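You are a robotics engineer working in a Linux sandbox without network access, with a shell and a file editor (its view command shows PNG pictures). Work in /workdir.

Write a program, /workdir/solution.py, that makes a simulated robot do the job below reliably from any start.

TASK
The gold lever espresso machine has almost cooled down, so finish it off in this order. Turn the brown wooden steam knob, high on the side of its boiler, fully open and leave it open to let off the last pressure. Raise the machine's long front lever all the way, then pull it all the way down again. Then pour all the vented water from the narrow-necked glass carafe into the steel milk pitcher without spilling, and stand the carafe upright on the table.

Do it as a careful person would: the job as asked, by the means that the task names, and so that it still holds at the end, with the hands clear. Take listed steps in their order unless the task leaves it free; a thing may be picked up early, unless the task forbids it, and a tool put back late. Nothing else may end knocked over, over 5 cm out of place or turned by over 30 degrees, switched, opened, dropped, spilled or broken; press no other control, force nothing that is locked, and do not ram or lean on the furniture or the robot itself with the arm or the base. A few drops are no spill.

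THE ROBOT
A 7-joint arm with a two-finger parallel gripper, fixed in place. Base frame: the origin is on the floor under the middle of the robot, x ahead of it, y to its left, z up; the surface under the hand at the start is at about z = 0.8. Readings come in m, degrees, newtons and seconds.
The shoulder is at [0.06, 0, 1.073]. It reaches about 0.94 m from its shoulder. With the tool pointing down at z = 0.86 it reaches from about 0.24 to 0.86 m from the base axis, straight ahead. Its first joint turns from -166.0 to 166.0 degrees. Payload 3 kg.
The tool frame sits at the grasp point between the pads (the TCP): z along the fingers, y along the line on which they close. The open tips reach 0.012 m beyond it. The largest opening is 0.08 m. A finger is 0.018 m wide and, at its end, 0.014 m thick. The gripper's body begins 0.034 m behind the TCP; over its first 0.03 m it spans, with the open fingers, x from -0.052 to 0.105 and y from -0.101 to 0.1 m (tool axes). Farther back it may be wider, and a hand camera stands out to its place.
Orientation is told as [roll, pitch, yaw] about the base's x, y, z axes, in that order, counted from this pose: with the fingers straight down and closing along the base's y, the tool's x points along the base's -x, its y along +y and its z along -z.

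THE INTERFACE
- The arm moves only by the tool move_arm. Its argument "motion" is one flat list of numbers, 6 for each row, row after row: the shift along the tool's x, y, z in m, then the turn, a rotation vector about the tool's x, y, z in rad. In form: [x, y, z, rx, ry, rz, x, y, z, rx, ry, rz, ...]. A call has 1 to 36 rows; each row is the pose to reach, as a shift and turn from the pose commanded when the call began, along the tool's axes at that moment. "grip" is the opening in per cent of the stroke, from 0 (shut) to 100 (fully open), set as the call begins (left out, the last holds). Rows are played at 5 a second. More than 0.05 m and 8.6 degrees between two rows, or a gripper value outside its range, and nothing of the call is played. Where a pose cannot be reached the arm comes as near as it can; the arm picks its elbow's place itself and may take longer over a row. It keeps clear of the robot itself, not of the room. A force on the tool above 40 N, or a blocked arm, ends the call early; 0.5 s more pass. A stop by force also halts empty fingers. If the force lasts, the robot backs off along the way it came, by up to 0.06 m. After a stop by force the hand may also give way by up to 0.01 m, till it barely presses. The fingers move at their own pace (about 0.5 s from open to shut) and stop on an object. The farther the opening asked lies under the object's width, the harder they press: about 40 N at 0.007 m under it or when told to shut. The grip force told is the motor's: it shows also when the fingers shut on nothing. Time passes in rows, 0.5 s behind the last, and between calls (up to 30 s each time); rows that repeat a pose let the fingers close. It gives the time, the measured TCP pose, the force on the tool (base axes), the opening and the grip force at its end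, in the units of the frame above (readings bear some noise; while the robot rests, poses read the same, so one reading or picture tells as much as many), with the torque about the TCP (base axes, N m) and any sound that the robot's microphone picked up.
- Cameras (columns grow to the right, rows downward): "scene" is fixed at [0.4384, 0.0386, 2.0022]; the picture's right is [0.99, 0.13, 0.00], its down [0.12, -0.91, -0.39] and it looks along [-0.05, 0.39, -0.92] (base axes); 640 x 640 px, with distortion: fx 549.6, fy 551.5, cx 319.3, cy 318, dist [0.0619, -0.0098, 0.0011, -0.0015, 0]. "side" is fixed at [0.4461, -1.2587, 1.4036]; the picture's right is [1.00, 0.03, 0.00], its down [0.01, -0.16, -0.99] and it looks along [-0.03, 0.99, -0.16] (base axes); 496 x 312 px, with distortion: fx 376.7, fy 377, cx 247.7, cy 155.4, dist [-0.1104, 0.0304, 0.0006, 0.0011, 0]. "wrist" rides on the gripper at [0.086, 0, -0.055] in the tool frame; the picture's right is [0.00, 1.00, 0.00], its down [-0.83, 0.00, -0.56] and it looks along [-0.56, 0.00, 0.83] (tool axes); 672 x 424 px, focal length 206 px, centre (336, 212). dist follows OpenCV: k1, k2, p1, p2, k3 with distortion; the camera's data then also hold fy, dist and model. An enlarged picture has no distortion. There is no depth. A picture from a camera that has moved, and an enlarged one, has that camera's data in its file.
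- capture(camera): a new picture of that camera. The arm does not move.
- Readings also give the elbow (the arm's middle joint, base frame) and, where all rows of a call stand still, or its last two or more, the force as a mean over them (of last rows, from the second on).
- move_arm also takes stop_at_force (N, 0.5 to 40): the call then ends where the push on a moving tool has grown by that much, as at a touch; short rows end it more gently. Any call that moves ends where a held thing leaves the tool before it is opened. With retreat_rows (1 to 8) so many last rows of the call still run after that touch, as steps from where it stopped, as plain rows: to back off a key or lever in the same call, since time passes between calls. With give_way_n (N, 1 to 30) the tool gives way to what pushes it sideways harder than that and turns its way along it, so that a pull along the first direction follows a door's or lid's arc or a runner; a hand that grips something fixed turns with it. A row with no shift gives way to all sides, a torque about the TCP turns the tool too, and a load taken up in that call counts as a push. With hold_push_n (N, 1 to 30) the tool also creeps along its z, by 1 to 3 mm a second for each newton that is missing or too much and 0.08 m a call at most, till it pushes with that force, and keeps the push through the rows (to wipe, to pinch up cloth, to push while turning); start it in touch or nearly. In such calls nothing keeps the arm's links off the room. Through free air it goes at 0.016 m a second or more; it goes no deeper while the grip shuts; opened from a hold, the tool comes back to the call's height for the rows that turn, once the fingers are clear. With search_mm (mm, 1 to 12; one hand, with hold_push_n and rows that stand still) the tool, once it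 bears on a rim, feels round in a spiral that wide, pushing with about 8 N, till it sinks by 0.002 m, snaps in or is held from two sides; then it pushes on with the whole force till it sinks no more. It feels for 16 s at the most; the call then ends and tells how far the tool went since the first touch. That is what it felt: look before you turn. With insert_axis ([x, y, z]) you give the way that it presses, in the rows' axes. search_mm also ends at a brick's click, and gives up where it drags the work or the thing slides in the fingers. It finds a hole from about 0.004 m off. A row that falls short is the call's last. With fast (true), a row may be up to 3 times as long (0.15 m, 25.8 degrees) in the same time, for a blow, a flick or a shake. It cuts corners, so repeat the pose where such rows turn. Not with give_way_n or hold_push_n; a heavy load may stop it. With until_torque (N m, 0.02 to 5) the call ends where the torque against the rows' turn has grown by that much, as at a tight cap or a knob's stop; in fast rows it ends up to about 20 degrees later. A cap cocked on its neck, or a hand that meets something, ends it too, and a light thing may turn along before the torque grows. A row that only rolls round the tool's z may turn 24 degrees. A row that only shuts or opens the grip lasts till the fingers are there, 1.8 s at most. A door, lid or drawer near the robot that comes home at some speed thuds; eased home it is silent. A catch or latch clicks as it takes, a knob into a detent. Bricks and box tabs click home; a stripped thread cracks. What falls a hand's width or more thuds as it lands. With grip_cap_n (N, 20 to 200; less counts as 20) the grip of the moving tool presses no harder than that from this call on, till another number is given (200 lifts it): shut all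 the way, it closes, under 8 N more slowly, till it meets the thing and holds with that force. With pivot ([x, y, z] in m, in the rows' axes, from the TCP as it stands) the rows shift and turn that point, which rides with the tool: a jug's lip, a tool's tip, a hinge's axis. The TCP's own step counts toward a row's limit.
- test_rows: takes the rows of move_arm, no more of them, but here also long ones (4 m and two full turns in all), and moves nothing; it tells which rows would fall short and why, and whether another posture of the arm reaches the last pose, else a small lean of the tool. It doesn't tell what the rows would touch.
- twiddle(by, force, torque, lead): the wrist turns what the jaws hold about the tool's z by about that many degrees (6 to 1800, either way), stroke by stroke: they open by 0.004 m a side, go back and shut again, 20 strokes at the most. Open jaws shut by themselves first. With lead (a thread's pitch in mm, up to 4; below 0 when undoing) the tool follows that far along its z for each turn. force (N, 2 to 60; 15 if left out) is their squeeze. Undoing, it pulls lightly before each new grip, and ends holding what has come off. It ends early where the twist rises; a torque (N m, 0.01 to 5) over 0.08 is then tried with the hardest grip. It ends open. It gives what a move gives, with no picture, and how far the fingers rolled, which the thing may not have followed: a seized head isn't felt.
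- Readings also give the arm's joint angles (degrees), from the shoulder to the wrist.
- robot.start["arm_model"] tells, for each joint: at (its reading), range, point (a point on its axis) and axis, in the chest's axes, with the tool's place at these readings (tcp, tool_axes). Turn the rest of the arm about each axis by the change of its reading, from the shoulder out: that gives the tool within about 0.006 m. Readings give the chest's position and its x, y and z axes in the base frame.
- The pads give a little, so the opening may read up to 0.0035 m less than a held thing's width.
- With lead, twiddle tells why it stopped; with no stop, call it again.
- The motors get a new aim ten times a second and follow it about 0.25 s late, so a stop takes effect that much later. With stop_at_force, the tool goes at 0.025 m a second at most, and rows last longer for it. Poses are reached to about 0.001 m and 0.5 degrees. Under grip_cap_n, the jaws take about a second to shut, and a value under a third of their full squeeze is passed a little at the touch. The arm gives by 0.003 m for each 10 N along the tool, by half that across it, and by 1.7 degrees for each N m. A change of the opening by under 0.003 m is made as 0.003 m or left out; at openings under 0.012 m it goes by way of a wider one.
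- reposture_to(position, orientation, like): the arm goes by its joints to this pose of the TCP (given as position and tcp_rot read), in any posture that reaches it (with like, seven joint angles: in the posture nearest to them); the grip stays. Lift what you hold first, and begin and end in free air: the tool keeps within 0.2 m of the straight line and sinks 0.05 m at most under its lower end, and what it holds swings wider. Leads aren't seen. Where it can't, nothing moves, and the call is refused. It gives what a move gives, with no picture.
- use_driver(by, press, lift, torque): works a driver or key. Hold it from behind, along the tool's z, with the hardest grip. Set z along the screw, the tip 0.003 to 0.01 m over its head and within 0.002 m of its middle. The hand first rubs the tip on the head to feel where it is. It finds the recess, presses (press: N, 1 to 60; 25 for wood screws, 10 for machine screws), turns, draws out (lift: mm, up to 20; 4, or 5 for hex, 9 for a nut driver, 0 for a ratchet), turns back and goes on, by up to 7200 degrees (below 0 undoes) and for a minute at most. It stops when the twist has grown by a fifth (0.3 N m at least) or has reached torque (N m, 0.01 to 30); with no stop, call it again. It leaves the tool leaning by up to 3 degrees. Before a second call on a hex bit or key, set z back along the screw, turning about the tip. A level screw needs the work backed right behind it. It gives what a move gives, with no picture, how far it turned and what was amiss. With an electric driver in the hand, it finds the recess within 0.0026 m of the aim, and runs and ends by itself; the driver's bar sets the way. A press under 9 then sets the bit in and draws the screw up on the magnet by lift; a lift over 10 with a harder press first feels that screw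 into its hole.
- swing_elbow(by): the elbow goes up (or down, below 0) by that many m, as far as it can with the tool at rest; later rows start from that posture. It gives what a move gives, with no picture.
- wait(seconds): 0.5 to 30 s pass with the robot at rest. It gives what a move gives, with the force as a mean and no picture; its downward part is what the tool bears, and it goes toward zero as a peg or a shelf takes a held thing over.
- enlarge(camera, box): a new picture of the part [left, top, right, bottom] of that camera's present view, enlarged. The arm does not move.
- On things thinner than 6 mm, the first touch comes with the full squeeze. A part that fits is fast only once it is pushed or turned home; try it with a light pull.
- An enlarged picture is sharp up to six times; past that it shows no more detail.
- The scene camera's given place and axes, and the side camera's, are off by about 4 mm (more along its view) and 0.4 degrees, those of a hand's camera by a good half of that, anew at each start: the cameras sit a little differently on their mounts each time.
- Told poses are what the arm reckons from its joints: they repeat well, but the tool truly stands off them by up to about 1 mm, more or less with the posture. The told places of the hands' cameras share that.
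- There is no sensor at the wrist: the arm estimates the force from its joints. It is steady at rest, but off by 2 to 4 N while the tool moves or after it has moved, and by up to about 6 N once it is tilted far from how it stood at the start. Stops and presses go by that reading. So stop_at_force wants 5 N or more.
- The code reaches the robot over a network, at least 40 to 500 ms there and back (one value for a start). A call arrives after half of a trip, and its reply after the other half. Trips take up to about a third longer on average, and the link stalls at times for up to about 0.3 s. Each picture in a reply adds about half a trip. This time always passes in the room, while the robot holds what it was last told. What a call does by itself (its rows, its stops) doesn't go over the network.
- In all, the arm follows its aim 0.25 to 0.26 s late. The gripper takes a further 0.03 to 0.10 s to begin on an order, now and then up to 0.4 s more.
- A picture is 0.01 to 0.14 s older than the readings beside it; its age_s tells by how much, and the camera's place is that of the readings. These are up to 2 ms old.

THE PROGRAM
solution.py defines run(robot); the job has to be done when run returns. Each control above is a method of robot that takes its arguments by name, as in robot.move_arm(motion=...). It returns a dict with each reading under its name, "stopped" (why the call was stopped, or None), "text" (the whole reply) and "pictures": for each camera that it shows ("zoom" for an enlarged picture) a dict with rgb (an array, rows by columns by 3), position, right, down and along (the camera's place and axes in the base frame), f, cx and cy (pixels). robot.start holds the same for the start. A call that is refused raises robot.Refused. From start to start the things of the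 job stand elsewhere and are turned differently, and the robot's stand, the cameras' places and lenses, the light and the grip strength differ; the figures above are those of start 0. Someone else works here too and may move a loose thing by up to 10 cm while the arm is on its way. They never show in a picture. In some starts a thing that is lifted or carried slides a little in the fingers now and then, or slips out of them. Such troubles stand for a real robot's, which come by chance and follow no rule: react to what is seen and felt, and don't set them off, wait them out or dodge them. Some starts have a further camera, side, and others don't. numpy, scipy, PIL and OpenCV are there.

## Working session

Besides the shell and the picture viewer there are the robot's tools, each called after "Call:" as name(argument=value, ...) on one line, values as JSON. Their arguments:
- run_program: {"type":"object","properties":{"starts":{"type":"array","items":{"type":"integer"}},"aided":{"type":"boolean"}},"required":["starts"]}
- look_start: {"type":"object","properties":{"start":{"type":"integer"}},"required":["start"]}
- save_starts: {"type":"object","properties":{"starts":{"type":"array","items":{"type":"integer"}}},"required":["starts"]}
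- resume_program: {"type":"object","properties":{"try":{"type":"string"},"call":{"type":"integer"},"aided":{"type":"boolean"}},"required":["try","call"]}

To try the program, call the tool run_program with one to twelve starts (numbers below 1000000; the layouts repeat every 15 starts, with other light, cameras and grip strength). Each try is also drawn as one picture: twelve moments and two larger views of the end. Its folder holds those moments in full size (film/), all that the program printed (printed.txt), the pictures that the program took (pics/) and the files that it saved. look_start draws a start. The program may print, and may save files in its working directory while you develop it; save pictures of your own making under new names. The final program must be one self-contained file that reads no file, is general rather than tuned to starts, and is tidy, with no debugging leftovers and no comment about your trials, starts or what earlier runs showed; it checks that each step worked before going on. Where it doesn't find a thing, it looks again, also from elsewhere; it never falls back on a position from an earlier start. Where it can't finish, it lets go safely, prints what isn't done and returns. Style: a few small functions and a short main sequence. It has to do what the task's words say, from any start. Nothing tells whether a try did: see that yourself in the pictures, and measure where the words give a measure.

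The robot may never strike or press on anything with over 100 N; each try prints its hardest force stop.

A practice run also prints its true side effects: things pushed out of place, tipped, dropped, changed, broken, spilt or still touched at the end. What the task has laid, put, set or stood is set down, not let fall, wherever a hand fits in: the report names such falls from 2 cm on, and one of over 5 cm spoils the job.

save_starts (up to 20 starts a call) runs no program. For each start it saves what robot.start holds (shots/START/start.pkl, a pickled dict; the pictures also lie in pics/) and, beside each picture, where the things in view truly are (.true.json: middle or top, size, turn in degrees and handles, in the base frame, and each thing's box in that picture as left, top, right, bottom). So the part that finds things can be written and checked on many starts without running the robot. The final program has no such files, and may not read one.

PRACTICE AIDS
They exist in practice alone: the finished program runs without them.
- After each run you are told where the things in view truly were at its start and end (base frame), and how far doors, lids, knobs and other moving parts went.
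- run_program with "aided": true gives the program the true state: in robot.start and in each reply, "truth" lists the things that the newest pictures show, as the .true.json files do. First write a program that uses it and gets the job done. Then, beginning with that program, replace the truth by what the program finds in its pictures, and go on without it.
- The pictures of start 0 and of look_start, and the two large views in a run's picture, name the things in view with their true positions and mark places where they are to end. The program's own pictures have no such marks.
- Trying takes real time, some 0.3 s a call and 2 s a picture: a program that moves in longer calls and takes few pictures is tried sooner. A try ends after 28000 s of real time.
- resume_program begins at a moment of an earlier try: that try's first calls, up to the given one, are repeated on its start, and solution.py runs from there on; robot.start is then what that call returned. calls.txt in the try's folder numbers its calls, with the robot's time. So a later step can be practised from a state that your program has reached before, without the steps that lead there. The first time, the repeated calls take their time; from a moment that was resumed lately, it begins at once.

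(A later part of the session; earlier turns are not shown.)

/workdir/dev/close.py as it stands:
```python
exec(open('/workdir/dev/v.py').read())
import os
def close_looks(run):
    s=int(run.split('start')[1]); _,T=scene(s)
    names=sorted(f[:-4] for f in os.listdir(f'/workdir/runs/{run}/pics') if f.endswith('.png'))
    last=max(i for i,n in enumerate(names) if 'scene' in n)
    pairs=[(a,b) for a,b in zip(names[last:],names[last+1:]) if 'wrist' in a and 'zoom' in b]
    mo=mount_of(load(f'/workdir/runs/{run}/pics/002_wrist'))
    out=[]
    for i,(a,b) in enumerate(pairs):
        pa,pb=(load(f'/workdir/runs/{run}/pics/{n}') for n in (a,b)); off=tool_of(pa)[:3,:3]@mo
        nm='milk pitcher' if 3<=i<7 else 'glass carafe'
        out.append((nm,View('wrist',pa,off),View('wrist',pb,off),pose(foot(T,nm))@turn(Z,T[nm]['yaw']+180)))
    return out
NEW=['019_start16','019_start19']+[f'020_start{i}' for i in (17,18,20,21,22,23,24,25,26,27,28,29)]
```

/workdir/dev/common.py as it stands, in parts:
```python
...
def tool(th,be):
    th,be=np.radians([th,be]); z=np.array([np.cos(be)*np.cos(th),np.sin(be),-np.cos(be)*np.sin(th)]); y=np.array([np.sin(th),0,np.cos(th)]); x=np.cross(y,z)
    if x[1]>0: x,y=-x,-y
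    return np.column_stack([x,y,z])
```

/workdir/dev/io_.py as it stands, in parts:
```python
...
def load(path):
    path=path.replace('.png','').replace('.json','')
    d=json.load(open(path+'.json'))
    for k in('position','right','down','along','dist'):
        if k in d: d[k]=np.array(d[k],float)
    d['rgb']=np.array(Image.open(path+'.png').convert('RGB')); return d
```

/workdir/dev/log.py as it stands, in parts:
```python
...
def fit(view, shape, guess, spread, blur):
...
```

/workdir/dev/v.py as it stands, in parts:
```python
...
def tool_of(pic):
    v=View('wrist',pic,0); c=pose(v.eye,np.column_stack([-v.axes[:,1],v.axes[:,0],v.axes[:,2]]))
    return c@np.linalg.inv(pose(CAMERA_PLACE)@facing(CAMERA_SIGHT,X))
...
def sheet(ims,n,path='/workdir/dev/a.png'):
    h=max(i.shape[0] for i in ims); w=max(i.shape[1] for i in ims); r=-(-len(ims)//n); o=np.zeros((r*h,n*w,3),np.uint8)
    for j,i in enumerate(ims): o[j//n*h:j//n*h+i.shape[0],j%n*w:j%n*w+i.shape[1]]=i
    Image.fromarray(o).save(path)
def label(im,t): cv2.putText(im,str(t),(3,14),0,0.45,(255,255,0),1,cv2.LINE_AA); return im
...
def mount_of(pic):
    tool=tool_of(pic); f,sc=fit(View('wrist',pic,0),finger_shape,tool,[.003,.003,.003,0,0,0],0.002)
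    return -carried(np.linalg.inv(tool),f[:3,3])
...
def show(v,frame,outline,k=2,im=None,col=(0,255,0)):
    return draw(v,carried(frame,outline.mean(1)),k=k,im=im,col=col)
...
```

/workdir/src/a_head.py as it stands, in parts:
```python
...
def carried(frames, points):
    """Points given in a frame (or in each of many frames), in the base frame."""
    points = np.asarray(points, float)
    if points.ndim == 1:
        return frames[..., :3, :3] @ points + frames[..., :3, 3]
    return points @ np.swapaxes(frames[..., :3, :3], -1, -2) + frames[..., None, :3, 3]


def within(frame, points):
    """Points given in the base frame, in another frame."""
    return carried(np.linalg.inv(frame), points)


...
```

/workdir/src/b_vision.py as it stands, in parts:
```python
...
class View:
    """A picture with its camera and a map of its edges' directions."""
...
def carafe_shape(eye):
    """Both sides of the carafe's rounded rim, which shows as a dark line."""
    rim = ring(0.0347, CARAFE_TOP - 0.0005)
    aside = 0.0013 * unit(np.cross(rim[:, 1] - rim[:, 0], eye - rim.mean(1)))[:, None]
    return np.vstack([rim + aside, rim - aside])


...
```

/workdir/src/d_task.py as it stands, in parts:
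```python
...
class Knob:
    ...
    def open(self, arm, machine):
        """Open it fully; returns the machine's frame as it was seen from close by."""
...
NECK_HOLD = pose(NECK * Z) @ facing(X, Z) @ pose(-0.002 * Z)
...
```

Call:
run_program(starts=[30,33,34,35,37,39,41,42], aided=true)

```text
start 30: the program ran to its end; ended at 333 s after 223 calls; force stops 0; side effects: none; picture: runs/026_start30/film.png
truly, at the start (base frame, m): steam knob middle [0.636, 0.707, 1.028], turned to 0.0 degrees (shut 0.0, open 120.0); brew lever middle [0.337, 0.578, 1.048], turned to -0.0 degrees (shut 0.0, open 62.0); glass carafe middle [0.342, 0.166, 0.871], turned -41.0 degrees; milk pitcher middle [0.593, 0.491, 0.847], turned -101.0 degrees; wooden table top [0.812, 0.176, 0.8], turned -45.0 degrees
truly, at the end (base frame, m): steam knob middle [0.637, 0.708, 1.028], turned to 120.0 degrees (shut 0.0, open 120.0); brew lever middle [0.339, 0.577, 1.048], turned to -0.0 degrees (shut 0.0, open 62.0); glass carafe middle [0.342, 0.165, 0.871], turned -41.0 degrees; milk pitcher middle [0.593, 0.491, 0.847], turned -101.0 degrees; wooden table top [0.812, 0.176, 0.8], turned -45.0 degrees; basket box lid middle [0.622, 0.213, 0.864], turned to -0.0 degrees (shut 0.0, open 150.0)
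truly, parts that move: steam knob turns from 0 (shut) to 120 (open) degrees: 0 at the start, 0 to 120 on the way, 120 at the end; brew lever turns from 0 (shut) to 62 (open) degrees: -0 at the start, -0 to 62 on the way, -0 at the end; piston rod slides from 0 (shut) to 36 (open) mm: -0 at the start, -0 to 33.5 on the way, -0 at the end; gauge needle turns from 0 (shut) to 270 (open) degrees: 7.5 at the start, 7.5 to 7.5 on the way, 7.5 at the end; steam wand turns from 0 (shut) to 55 (open) degrees: -0 at the start, -0 to -0 on the way, -0 at the end; boiler switch turns from 0 (shut) to 50 (open) degrees: -0 at the start, -0 to -0 on the way, -0 at the end; dial turns from 0 (shut) to 355 (open) degrees: 0 at the start, 0 to 0 on the way, 0 at the end; basket box lid turns from 0 (shut) to 150 (open) degrees: -0 at the start, -0 to -0 on the way, -0 at the end

start 33: the program ran to its end; ended at 383 s after 232 calls; force stops 0; side effects: none; picture: runs/026_start33/film.png
truly, at the start (base frame, m): steam knob middle [0.672, 0.672, 1.028], turned to 0.0 degrees (shut 0.0, open 120.0); brew lever middle [0.373, 0.542, 1.048], turned to -0.0 degrees (shut 0.0, open 62.0); glass carafe middle [0.373, 0.1, 0.871], turned 10.0 degrees; milk pitcher middle [0.688, 0.356, 0.847], turned 106.0 degrees; wooden table top [0.848, 0.141, 0.8], turned -45.0 degrees
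truly, at the end (base frame, m): steam knob middle [0.672, 0.672, 1.028], turned to 120.0 degrees (shut 0.0, open 120.0); brew lever middle [0.373, 0.542, 1.048], turned to -0.0 degrees (shut 0.0, open 62.0); glass carafe middle [0.372, 0.104, 0.871], turned 9.0 degrees; milk pitcher middle [0.688, 0.356, 0.847], turned 106.0 degrees; wooden table top [0.848, 0.141, 0.8], turned -45.0 degrees; basket box lid middle [0.595, 0.116, 0.864], turned to -0.0 degrees (shut 0.0, open 150.0); espresso cup middle [0.373, 0.245, 0.828], turned -135.0 degrees; basket box middle [0.595, 0.12, 0.832], turned 177.0 degrees
truly, parts that move: steam knob turns from 0 (shut) to 120 (open) degrees: 0 at the start, 0 to 120 on the way, 120 at the end; brew lever turns from 0 (shut) to 62 (open) degrees: -0 at the start, -0 to 62 on the way, -0 at the end; piston rod slides from 0 (shut) to 36 (open) mm: -0 at the start, -0 to 33.5 on the way, -0 at the end; gauge needle turns from 0 (shut) to 270 (open) degrees: 7.5 at the start, 6.4 to 7.5 on the way, 6.4 at the end; steam wand turns from 0 (shut) to 55 (open) degrees: -0 at the start, -0 to -0 on the way, -0 at the end; boiler switch turns from 0 (shut) to 50 (open) degrees: -0 at the start, -0 to -0 on the way, -0 at the end; dial turns from 0 (shut) to 355 (open) degrees: 0 at the start, 0 to 0 on the way, 0 at the end; left table drawer slides from 0 (shut) to 280 (open) mm: 0 at the start, 0 to 0 on the way, 0 at the end

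start 34: the program ran to its end; ended at 318 s after 181 calls; force stops 0; side effects: none; picture: runs/026_start34/film.png
truly, at the start (base frame, m): steam knob middle [0.95, 0.05, 1.028], turned to 0.0 degrees (shut 0.0, open 120.0); brew lever middle [0.647, 0.17, 1.048], turned to -0.0 degrees (shut 0.0, open 62.0); glass carafe middle [0.431, -0.152, 0.871], turned 87.0 degrees; milk pitcher middle [0.602, 0.024, 0.847], turned -168.0 degrees; wooden table top [0.699, -0.45, 0.8], turned -90.0 degrees
truly, at the end (base frame, m): steam knob middle [0.95, 0.05, 1.028], turned to 120.0 degrees (shut 0.0, open 120.0); brew lever middle [0.647, 0.17, 1.048], turned to -0.0 degrees (shut 0.0, open 62.0); glass carafe middle [0.43, -0.152, 0.871], turned 87.0 degrees; milk pitcher middle [0.602, 0.024, 0.847], turned -168.0 degrees; wooden table top [0.699, -0.45, 0.8], turned -90.0 degrees; basket box lid middle [0.501, -0.289, 0.864], turned to -0.0 degrees (shut 0.0, open 150.0); basket box middle [0.504, -0.286, 0.832], turned 132.0 degrees; espresso cup middle [0.435, -0.04, 0.828], turned 180.0 degrees
truly, parts that move: steam knob turns from 0 (shut) to 120 (open) degrees: 0 at the start, 0 to 120 on the way, 120 at the end; brew lever turns from 0 (shut) to 62 (open) degrees: -0 at the start, -0 to 62 on the way, -0 at the end; piston rod slides from 0 (shut) to 36 (open) mm: -0 at the start, -0 to 33.5 on the way, -0 at the end; gauge needle turns from 0 (shut) to 270 (open) degrees: 7.5 at the start, 0.3 to 7.5 on the way, 0.3 at the end; steam wand turns from 0 (shut) to 55 (open) degrees: -0 at the start, -0 to -0 on the way, -0 at the end; boiler switch turns from 0 (shut) to 50 (open) degrees: -0 at the start, -0 to -0 on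 the way, -0 at the end; dial turns from 0 (shut) to 355 (open) degrees: 0 at the start, 0 to 0 on the way, 0 at the end; basket box lid turns from 0 (shut) to 150 (open) degrees: -0 at the start, -0 to -0 on the way, -0 at the end

start 35: the program ran to its end; ended at 324 s after 227 calls; force stops 0; side effects: none; picture: runs/026_start35/film.png
truly, at the start (base frame, m): steam knob middle [0.707, 0.637, 1.028], turned to 0.0 degrees (shut 0.0, open 120.0); brew lever middle [0.408, 0.507, 1.048], turned to -0.0 degrees (shut 0.0, open 62.0); glass carafe middle [0.464, 0.106, 0.871], turned 104.0 degrees; milk pitcher middle [0.718, 0.536, 0.847], turned -164.0 degrees; wooden table top [0.883, 0.106, 0.8], turned -45.0 degrees
truly, at the end (base frame, m): steam knob middle [0.708, 0.637, 1.028], turned to 120.0 degrees (shut 0.0, open 120.0); brew lever middle [0.41, 0.506, 1.048], turned to -0.0 degrees (shut 0.0, open 62.0); glass carafe middle [0.465, 0.106, 0.871], turned 100.0 degrees; milk pitcher middle [0.718, 0.536, 0.847], turned -164.0 degrees; wooden table top [0.883, 0.106, 0.8], turned -45.0 degrees; basket box lid middle [0.682, 0.132, 0.864], turned to -0.0 degrees (shut 0.0, open 150.0); basket box middle [0.682, 0.137, 0.832], turned 177.0 degrees; espresso cup middle [0.46, 0.263, 0.828], turned -135.0 degrees
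truly, parts that move: steam knob turns from 0 (shut) to 120 (open) degrees: 0 at the start, 0 to 120 on the way, 120 at the end; brew lever turns from 0 (shut) to 62 (open) degrees: -0 at the start, -0 to 62 on the way, -0 at the end; piston rod slides from 0 (shut) to 36 (open) mm: -0 at the start, -0 to 33.5 on the way, -0 at the end; gauge needle turns from 0 (shut) to 270 (open) degrees: 7.5 at the start, 7.5 to 7.5 on the way, 7.5 at the end; steam wand turns from 0 (shut) to 55 (open) degrees: -0 at the start, -0 to -0 on the way, -0 at the end; boiler switch turns from 0 (shut) to 50 (open) degrees: -0 at the start, -0 to -0 on the way, -0 at the end; dial turns from 0 (shut) to 355 (open) degrees: 0 at the start, 0 to 0 on the way, 0 at the end; basket box lid turns from 0 (shut) to 150 (open) degrees: -0 at the start, -0 to -0 on the way, -0 at the end

start 37: the program ran to its end; ended at 360 s after 211 calls; force stops 0; side effects: none; picture: runs/026_start37/film.png
truly, at the start (base frame, m): steam knob middle [0.636, 0.707, 1.028], turned to 0.0 degrees (shut 0.0, open 120.0); brew lever middle [0.337, 0.578, 1.048], turned to -0.0 degrees (shut 0.0, open 62.0); glass carafe middle [0.472, 0.266, 0.871], turned -13.0 degrees; milk pitcher middle [0.762, 0.434, 0.847], turned 33.0 degrees; wooden table top [0.812, 0.176, 0.8], turned -45.0 degrees
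truly, at the end (base frame, m): steam knob middle [0.636, 0.707, 1.028], turned to 120.0 degrees (shut 0.0, open 120.0); brew lever middle [0.337, 0.577, 1.048], turned to 0.0 degrees (shut 0.0, open 62.0); glass carafe middle [0.471, 0.268, 0.871], turned -14.0 degrees; milk pitcher middle [0.762, 0.434, 0.847], turned 33.0 degrees; wooden table top [0.812, 0.176, 0.8], turned -45.0 degrees; basket box lid middle [0.691, 0.283, 0.864], turned to -0.0 degrees (shut 0.0, open 150.0); basket box middle [0.692, 0.287, 0.832], turned 177.0 degrees; espresso cup middle [0.469, 0.412, 0.828], turned -135.0 degrees
truly, parts that move: steam knob turns from 0 (shut) to 120 (open) degrees: 0 at the start, 0 to 120 on the way, 120 at the end; brew lever turns from 0 (shut) to 62 (open) degrees: -0 at the start, -0 to 62 on the way, 0 at the end; piston rod slides from 0 (shut) to 36 (open) mm: -0 at the start, -0 to 33.5 on the way, 0 at the end; gauge needle turns from 0 (shut) to 270 (open) degrees: 7.5 at the start, 7.5 to 7.5 on the way, 7.5 at the end; steam wand turns from 0 (shut) to 55 (open) degrees: -0 at the start, -0 to -0 on the way, -0 at the end; dial turns from 0 (shut) to 355 (open) degrees: 0 at the start, 0 to 0 on the way, 0 at the end; basket box lid turns from 0 (shut) to 150 (open) degrees: -0 at the start, -0 to -0 on the way, -0 at the end; left table drawer slides from 0 (shut) to 280 (open) mm: 0 at the start, 0 to 0 on the way, 0 at the end

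start 39: the program ran to its end; ended at 307 s after 213 calls; force stops 0; side effects: none; picture: runs/026_start39/film.png
truly, at the start (base frame, m): steam knob middle [0.636, 0.707, 1.028], turned to 0.0 degrees (shut 0.0, open 120.0); brew lever middle [0.337, 0.578, 1.048], turned to -0.0 degrees (shut 0.0, open 62.0); glass carafe middle [0.174, 0.269, 0.871], turned -98.0 degrees; milk pitcher middle [0.586, 0.487, 0.847], turned 131.0 degrees; wooden table top [0.812, 0.176, 0.8], turned -45.0 degrees
truly, at the end (base frame, m): steam knob middle [0.636, 0.707, 1.028], turned to 120.0 degrees (shut 0.0, open 120.0); brew lever middle [0.337, 0.577, 1.048], turned to 0.0 degrees (shut 0.0, open 62.0); glass carafe middle [0.172, 0.27, 0.871], turned -98.0 degrees; milk pitcher middle [0.586, 0.487, 0.847], turned 131.0 degrees; wooden table top [0.812, 0.176, 0.8], turned -45.0 degrees; espresso cup middle [0.375, 0.319, 0.828], turned -135.0 degrees; espresso cup middle [0.322, 0.394, 0.828], turned 155.0 degrees
truly, parts that move: steam knob turns from 0 (shut) to 120 (open) degrees: 0 at the start, 0 to 120 on the way, 120 at the end; brew lever turns from 0 (shut) to 62 (open) degrees: -0 at the start, -0 to 62 on the way, 0 at the end; piston rod slides from 0 (shut) to 36 (open) mm: -0 at the start, -0 to 33.5 on the way, 0 at the end; gauge needle turns from 0 (shut) to 270 (open) degrees: 7.5 at the start, 7.5 to 7.5 on the way, 7.5 at the end; steam wand turns from 0 (shut) to 55 (open) degrees: -0 at the start, -0 to -0 on the way, -0 at the end; boiler switch turns from 0 (shut) to 50 (open) degrees: -0 at the start, -0 to -0 on the way, -0 at the end; dial turns from 0 (shut) to 355 (open) degrees: 0 at the start, 0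 to 0 on the way, 0 at the end; basket box lid turns from 0 (shut) to 150 (open) degrees: -0 at the start, -0 to -0 on the way, -0 at the end

start 41: the program ran to its end; ended at 351 s after 218 calls; force stops 0; side effects: none; picture: runs/026_start41/film.png
truly, at the start (base frame, m): steam knob middle [0.636, 0.707, 1.028], turned to 0.0 degrees (shut 0.0, open 120.0); brew lever middle [0.337, 0.578, 1.048], turned to -0.0 degrees (shut 0.0, open 62.0); glass carafe middle [0.23, 0.361, 0.871], turned 173.0 degrees; milk pitcher middle [0.719, 0.454, 0.847], turned 100.0 degrees; wooden table top [0.812, 0.176, 0.8], turned -45.0 degrees
truly, at the end (base frame, m): steam knob middle [0.638, 0.708, 1.028], turned to 120.0 degrees (shut 0.0, open 120.0); brew lever middle [0.339, 0.576, 1.048], turned to -0.0 degrees (shut 0.0, open 62.0); glass carafe middle [0.229, 0.361, 0.871], turned 173.0 degrees; milk pitcher middle [0.719, 0.454, 0.847], turned 100.0 degrees; wooden table top [0.812, 0.176, 0.8], turned -45.0 degrees; espresso cup middle [0.4, 0.343, 0.828], turned -135.0 degrees; espresso cup middle [0.346, 0.418, 0.828], turned 155.0 degrees
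truly, parts that move: steam knob turns from 0 (shut) to 120 (open) degrees: 0 at the start, 0 to 120 on the way, 120 at the end; brew lever turns from 0 (shut) to 62 (open) degrees: -0 at the start, -0 to 62 on the way, -0 at the end; piston rod slides from 0 (shut) to 36 (open) mm: -0 at the start, -0 to 33.5 on the way, -0 at the end; gauge needle turns from 0 (shut) to 270 (open) degrees: 7.5 at the start, 6.4 to 7.5 on the way, 6.4 at the end; steam wand turns from 0 (shut) to 55 (open) degrees: -0 at the start, -0 to -0 on the way, -0 at the end; boiler switch turns from 0 (shut) to 50 (open) degrees: -0 at the start, -0 to -0 on the way, -0 at the end; dial turns from 0 (shut) to 355 (open) degrees: 0 at the start, 0 to 0 on the way, 0 at the end; basket box lid turns from 0 (shut) to 150 (open) degrees: -0 at the start, -0 to -0 on the way, -0 at the end

start 42: the program ran to its end; ended at 309 s after 210 calls; force stops 0; side effects: none; picture: runs/026_start42/film.png
truly, at the start (base frame, m): steam knob middle [0.672, 0.672, 1.028], turned to 0.0 degrees (shut 0.0, open 120.0); brew lever middle [0.373, 0.542, 1.048], turned to -0.0 degrees (shut 0.0, open 62.0); glass carafe middle [0.581, 0.246, 0.871], turned 129.0 degrees; milk pitcher middle [0.726, 0.439, 0.847], turned 26.0 degrees; wooden table top [0.848, 0.141, 0.8], turned -45.0 degrees
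truly, at the end (base frame, m): steam knob middle [0.673, 0.672, 1.028], turned to 120.0 degrees (shut 0.0, open 120.0); brew lever middle [0.374, 0.541, 1.048], turned to -0.0 degrees (shut 0.0, open 62.0); glass carafe middle [0.586, 0.237, 0.871], turned 135.0 degrees; milk pitcher middle [0.726, 0.439, 0.847], turned 26.0 degrees; wooden table top [0.848, 0.141, 0.8], turned -45.0 degrees; basket box lid middle [0.726, 0.247, 0.864], turned to -0.0 degrees (shut 0.0, open 150.0); basket box middle [0.726, 0.251, 0.832], turned 177.0 degrees; espresso cup middle [0.503, 0.376, 0.828], turned -135.0 degrees
truly, parts that move: steam knob turns from 0 (shut) to 120 (open) degrees: 0 at the start, 0 to 120 on the way, 120 at the end; brew lever turns from 0 (shut) to 62 (open) degrees: -0 at the start, -0 to 62 on the way, -0 at the end; piston rod slides from 0 (shut) to 36 (open) mm: -0 at the start, -0 to 33.5 on the way, -0 at the end; steam wand turns from 0 (shut) to 55 (open) degrees: -0 at the start, -0 to -0 on the way, -0 at the end; gauge needle turns from 0 (shut) to 270 (open) degrees: 7.5 at the start, 7.5 to 7.5 on the way, 7.5 at the end; boiler switch turns from 0 (shut) to 50 (open) degrees: -0 at the start, -0 to -0 on the way, -0 at the end; dial turns from 0 (shut) to 355 (open) degrees: 0 at the start, 0 to 0 on the way, 0 at the end; basket box lid turns from 0 (shut) to 150 (open) degrees: -0 at the start, -0 to -0 on the way, -0 at the end
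```

```bash
cd /workdir; python - <<'E'
import pickle, numpy as np, glob
np.set_printoptions(precision=1,suppress=True,linewidth=200)
for d in sorted(glob.glob('/workdir/runs/026_*')):
    K=pickle.load(open(d+'/keep.pkl','rb')); R=K['res']; a=np.array([r[1] for r in R]); n=np.linalg.norm(a,axis=1)
    print(d[-7:],'res mean %.1f max %.1f'%(n.mean(),n.max()),'corrected',[r[0] for r in R if r[2]>1 and r[0] not in('put_back',)], 'max|F|',[(c[1][1],round(np.linalg.norm(c[2]))) for c in sorted(K['calls'],key=lambda c:-np.linalg.norm(c[2]))[:3]])
E
grep -h -E "^feel|^lever|TROUBLE|SHORT" runs/026_*/log.txt | cut -c1-130; grep -E "fit follow|plan" runs/026_start42/log.txt | cut -c1-150
```

```text
start30 res mean 0.7 max 1.1 corrected [] max|F| [('feel', 17), ('feel', 12), ('feel', 10)]
start33 res mean 0.6 max 1.5 corrected [] max|F| [('feel', 16), ('feel', 11), ('feel', 11)]
start34 res mean 0.6 max 1.1 corrected [] max|F| [('feel', 12), ('feel', 9), ('feel', 9)]
start35 res mean 0.6 max 2.3 corrected [] max|F| [('feel', 15), ('feel', 11), ('feel', 10)]
start37 res mean 0.6 max 2.4 corrected [] max|F| [('feel', 10), ('feel', 8), ('feel', 7)]
start39 res mean 0.6 max 1.8 corrected [] max|F| [('feel', 15), ('feel', 12), ('feel', 11)]
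start41 res mean 0.5 max 1.0 corrected [] max|F| [('feel', 16), ('feel', 10), ('feel', 7)]
start42 res mean 0.6 max 1.1 corrected [] max|F| [('feel', 16), ('feel', 12), ('feel', 11)]
feel True [ 9.   9.8  9.8  8.8  9.4  9.2  9.   8.5  7.1  7.3 12.  16.9]
feel True [1.  0.4 0.8 0.5 0.7 1.2 0.3 0.8 0.3 1.8 4.5 7.1]
lever 1.0 -0.0
feel True [-3.6 -3.  -3.  -3.2 -2.6 -1.7  2.6]
feel True [ 5.3  5.7  6.1  6.1  6.6  5.8  6.   6.   5.7  5.8 10.9 15.1]
feel True [3.3 4.  2.9 3.  3.5 1.8 3.4 3.7 4.3 7.7 9.7]
lever 1.25 -0.0
feel True [-2.4 -2.3 -2.2 -1.9  3.   6.7]
feel True [ 5.7  5.7  5.3  5.9  6.   6.4  6.3  6.2  5.6  6.5  8.8 12. ]
feel True [0.9 2.  2.3 0.9 0.4 2.3 1.9 1.3 2.  6.2 8.3]
lever 0.75 -0.0
feel True [-0.7 -0.7 -0.9 -1.  -0.8  0.8  4.5  7.4]
feel True [ 4.4  3.8  5.9  4.8  6.   6.7  6.1  6.7  5.4  5.6  7.9 15.1]
feel True [ 0.3  0.7  1.2  0.4  1.3  1.8  2.9  2.5  4.2  4.8 10.8]
lever 1.25 -0.0
feel True [-0.5 -0.4 -0.2 -0.1  1.2  1.7  5.3  9.2]
feel True [4.7 4.9 4.6 4.9 5.3 5.3 4.7 5.  1.  4.6 9.9]
feel True [3.  2.8 2.7 2.3 2.6 3.1 2.5 0.7 2.3 3.8 5.8 8. ]
lever 1.0 0.0
feel True [-1.7 -2.1 -2.6 -2.5 -2.3  2.4  2.7  5.5]
feel True [ 6.8  6.7  5.9  5.8  5.4  5.7  5.9  5.9  6.   6.4 10.8 14.2]
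feel True [0.9 1.4 1.5 1.9 2.  1.4 2.1 0.3 1.8 4.2 5.1 9.9]
lever 1.25 0.0
feel True [0.5 1.1 1.1 1.1 1.2 5.8 7.1]
feel True [ 5.9  5.7  6.2  3.9  5.8  6.2  4.7  4.2  5.1  5.   9.3 15.9]
feel True [ 0.5  0.8  1.   0.6  0.6  0.1  0.6  0.1 -0.5  2.   4.5  6.5]
lever 1.0 -0.0
feel True [-3.6 -2.8 -2.9 -3.6 -1.5  1.5  3.6]
feel True [ 5.1  5.3  5.7  5.7  5.6  5.3  5.2  5.1  4.4  4.7  5.1 10.3 15.1]
feel True [ 2.1  2.5  1.5  1.9  1.6  1.6  1.6  1.6  2.9  5.   7.1 11.7]
lever 0.75 -0.0
feel True [-3.2 -3.2 -2.9 -0.5  2.   4.5]
plan (np.int64(0), np.int64(-15), 62)
fit follow <lambda> wrist 0.61  hold [-34.3  -0.    0.2] 0 w 0.0607 true [-34.8  -0.1   0.2] 0
fit follow <lambda> wrist 0.60  hold [-34.7   0.1   0.3] 0 w 0.0607 true [-35.7  -0.2  -0.1] 0
fit follow <lambda> wrist 0.68  hold [-34.6   0.3   0.6] 0 w 0.0607 true [-35.2   0.3   0.2] 0
plan (np.int64(0), np.int64(-15), 75)
fit follow <lambda> wrist 0.70  hold [-34.5  -0.2   0.4] 0 w 0.0607 true [-35.6   0.1   0. ] 0
fit follow <lambda> wrist 0.58  hold [-34.6  -0.    0.9] 50 w 0.0607 true [-35.4   0.2   0.3] 50
fit follow <lambda> wrist 0.60  hold [-34.6   0.2  -0. ] 58 w 0.0607 true [-35.6  -0.1   0.3] 58
fit follow <lambda> wrist 0.58  hold [-35.3   0.1   0.8] 66 w 0.0607 true [-35.    0.5  -0.2] 66
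fit follow <lambda> wrist 0.60  hold [-34.6   0.5  -0.3] 74 w 0.0607 true [-34.9   0.5  -0.2] 74
fit follow <lambda> wrist 0.61  hold [-35.   -0.4  -0.2] 82 w 0.0607 true [-35.4  -0.6   0. ] 82
fit follow <lambda> wrist 0.59  hold [-35.3   0.2   1.6] 89 w 0.0607 true [-35.2   0.6  -0.2] 90
fit follow <lambda> wrist 0.52  hold [-35.6   0.4   0.7] 98 w 0.0607 true [-35.8   0.6   0.7] 98
fit follow <lambda> wrist 0.55  hold [-35.9   0.5   1.5] 107 w 0.0605 true [-35.8   0.3   0.3] 107
fit follow <lambda> wrist 0.65  hold [-35.7   0.1   1. ] 116 w 0.0605 true [-35.6   0.7  -0.1] 116
fit follow <lambda> wrist 0.78  hold [-35.4  -0.1   0.8] 125 w 0.0605 true [-35.7  -0.    0.7] 125
fit follow <lambda> wrist 0.55 
```

```bash
cd /workdir && tail -22 runs/026_start42/log.txt | cut -c1-150; python - <<'E'
import pickle, numpy as np
K=pickle.load(open('/workdir/runs/026_start42/keep.pkl','rb'))
for c in K['calls'][-18:]: print(c[0],c[1][1:3],c[2],c[3],c[4],c[5],c[7])
E
ls runs/026_start42/pics | grep png | tail -5
```

```text
fit settle pitcher_shape wrist 0.31 [ 36.1 107.2]
fit settle pitcher_shape wrist 0.33 [ 46.9 113.2]
fit follow <lambda> wrist 0.61  hold [-35.   -0.4  -0.2] 82 w 0.0607 true [-35.4  -0.6   0. ] 82
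fit follow <lambda> wrist 0.59  hold [-35.3   0.2   1.6] 89 w 0.0607 true [-35.2   0.6  -0.2] 90
fit follow <lambda> wrist 0.52  hold [-35.6   0.4   0.7] 98 w 0.0607 true [-35.8   0.6   0.7] 98
fit follow <lambda> wrist 0.55  hold [-35.9   0.5   1.5] 107 w 0.0605 true [-35.8   0.3   0.3] 107
fit follow <lambda> wrist 0.65  hold [-35.7   0.1   1. ] 116 w 0.0605 true [-35.6   0.7  -0.1] 116
fit follow <lambda> wrist 0.78  hold [-35.4  -0.1   0.8] 125 w 0.0605 true [-35.7  -0.    0.7] 125
fit follow <lambda> wrist 0.55 
feel True [-3.2 -3.2 -2.9 -0.5  2.   4.5]
   lever -0.0 carafe z [0.798, 0.948]
fit settle carafe_shape wrist 0.57 [-0.1  0.9]
fit settle carafe_shape wrist 0.53 [-0.1  1.1]
fit settle carafe_shape wrist 0.57 [-0.1  0.8]
fit settle carafe_shape wrist 0.55 [-0.1  1. ]
fit settle carafe_shape wrist 0.23 [-16.3  67.2]
fit settle carafe_shape wrist 0.23 [-15.2  65.4]
fit settle carafe_shape wrist 0.21 [-92.6  73.7]
fit settle carafe_shape wrist 0.19 [-91.7  75.4]
fit settle carafe_shape wrist 0.18 [-34.8  54.8]
fit settle carafe_shape wrist 0.20 [-33.   55.2]
cpu 18
190 ['go', 'go'] [2.0, 1.4, -4.6] 0.059 28.9 [0.6761, 0.328, 1.0562] [54.4, 89.9, -42.4]
191 ['go', 'go'] [0.8, 0.6, -2.1] 0.059 29.5 [0.5814, 0.2473, 0.9362] [13.3, 89.7, -76.7]
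193 ['go', 'go'] [0.7, 0.3, -3.0] 0.059 29.1 [0.5813, 0.2433, 0.9139] [-1.5, 84.0, -91.5]
194 ['feel', 'feel'] [0.6, -0.2, -3.2] 0.059 28.4 [0.5812, 0.2435, 0.9129] [-1.4, 84.0, -91.3]
195 ['feel', 'feel'] [0.8, -0.1, -3.2] 0.059 28.9 [0.5811, 0.2437, 0.9119] [-1.4, 84.0, -91.4]
196 ['feel', 'feel'] [0.7, 0.1, -2.9] 0.059 28.3 [0.5812, 0.2438, 0.9109] [-1.3, 84.0, -91.3]
197 ['feel', 'feel'] [0.7, -0.2, -0.5] 0.059 29.0 [0.5813, 0.2437, 0.9101] [-1.3, 84.1, -91.3]
198 ['feel', 'feel'] [0.5, -0.5, 2.0] 0.059 29.0 [0.5814, 0.2435, 0.91] [-1.5, 84.1, -91.5]
199 ['feel', 'feel'] [0.0, -0.6, 4.5] 0.059 28.8 [0.5815, 0.2433, 0.9099] [-2.0, 84.2, -91.9]
201 ['grip', 'put_back'] [2.1, 0.0, -0.1] 0.0622 0.2 [0.5816, 0.2432, 0.91] [-1.1, 84.3, -91.1]
202 ['grip', 'put_back'] [1.1, 0.3, -1.4] 0.0663 0.0 [0.5816, 0.2431, 0.9099] [-1.1, 84.3, -91.1]
203 ['grip', 'put_back'] [1.1, 0.3, -1.3] 0.0712 0.0 [0.5816, 0.2429, 0.9099] [-1.1, 84.4, -91.1]
204 ['grip', 'put_back'] [1.0, 0.3, -1.3] 0.0752 0.1 [0.5816, 0.2428, 0.9099] [-1.1, 84.4, -91.1]
205 ['grip', 'put_back'] [1.1, 0.3, -1.6] 0.08 0.1 [0.5816, 0.2427, 0.9098] [-1.1, 84.4, -91.1]
206 ['grip', 'back_off'] [1.1, 0.3, -1.5] 0.08 0.0 [0.5816, 0.2427, 0.9098] [-1.2, 84.4, -91.1]
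207 ['back_off', 'empty_carafe'] [0.0, 1.2, -1.0] 0.08 0.0 [0.5805, 0.1691, 0.9163] [0.0, 83.7, -90.0]
208 ['go', 'go'] [1.8, 0.9, -0.2] 0.08 0.0 [0.5811, 0.171, 0.9813] [4.5, 89.7, -85.6]
210 ['rise', 'run'] [1.1, 1.2, -0.5] 0.08 0.0 [0.581, 0.171, 1.2089] [12.9, 89.7, -77.1]
215_wrist.png
217_wrist.png
222_wrist.png
230_wrist.png
240_wrist.png
```

```bash
cd /workdir && python - <<'E'
exec(open('/workdir/dev/close.py').read())
R='/workdir/runs/026_start42/pics/'
names=sorted(f[:-4] for f in os.listdir(R) if f.endswith('wrist.png')); print(names[-18:])
mo=mount_of(load(R+'002_wrist')); ims=[]
for n in (names[-16],names[-3]):
    p=load(R+n); tool=tool_of(p); v=View('wrist',p,tool[:3,:3]@mo); hold=NECK_HOLD
    for sp in ([0.005,0.0005,0.002,0,7,0],[0.005,0.0005,0.002,0,0,0]):
        sh=lambda eye: within(hold,carafe_shape(carried(hold,eye)))
        seen,s=fit(v,sh,tool,sp,0.003); h=hold@np.linalg.inv(seen)@tool
        print(n,s,1000*within(h,0.0705*Z),1000*within(h,0.14*Z),Rotation.from_matrix((np.linalg.inv(tool)@seen)[:3,:3]).as_rotvec(degrees=True))
        ims.append(label(show(v,seen,sh(within(seen,v.eye)),k=2)[200:848,350:1000].copy(),n))
sheet(ims,2)
E
```

```text
['185_wrist', '189_wrist', '191_wrist', '193_wrist', '195_wrist', '197_wrist', '200_wrist', '202_wrist', '204_wrist', '206_wrist', '208_wrist', '211_wrist', '213_wrist', '215_wrist', '217_wrist', '222_wrist', '230_wrist', '240_wrist']
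191_wrist 0.5968512982610876 [-35.1359   0.0214  -0.6518] [34.3625  0.0214 -0.1779] [-0.     -0.3906  0.    ]
191_wrist 0.5924590143268145 [-35.3242  -0.012   -0.1021] [34.1758 -0.012  -0.1021] [ 0. -0. -0.]
222_wrist 0.5452484125103021 [-37.4599   0.1055   7.0819] [31.62    0.1055 -0.5479] [0.     6.3027 0.    ]
222_wrist 0.5157741624152227 [-37.7014   0.6645  -1.2392] [31.7986  0.6645 -1.2392] [ 0. -0. -0.]
```

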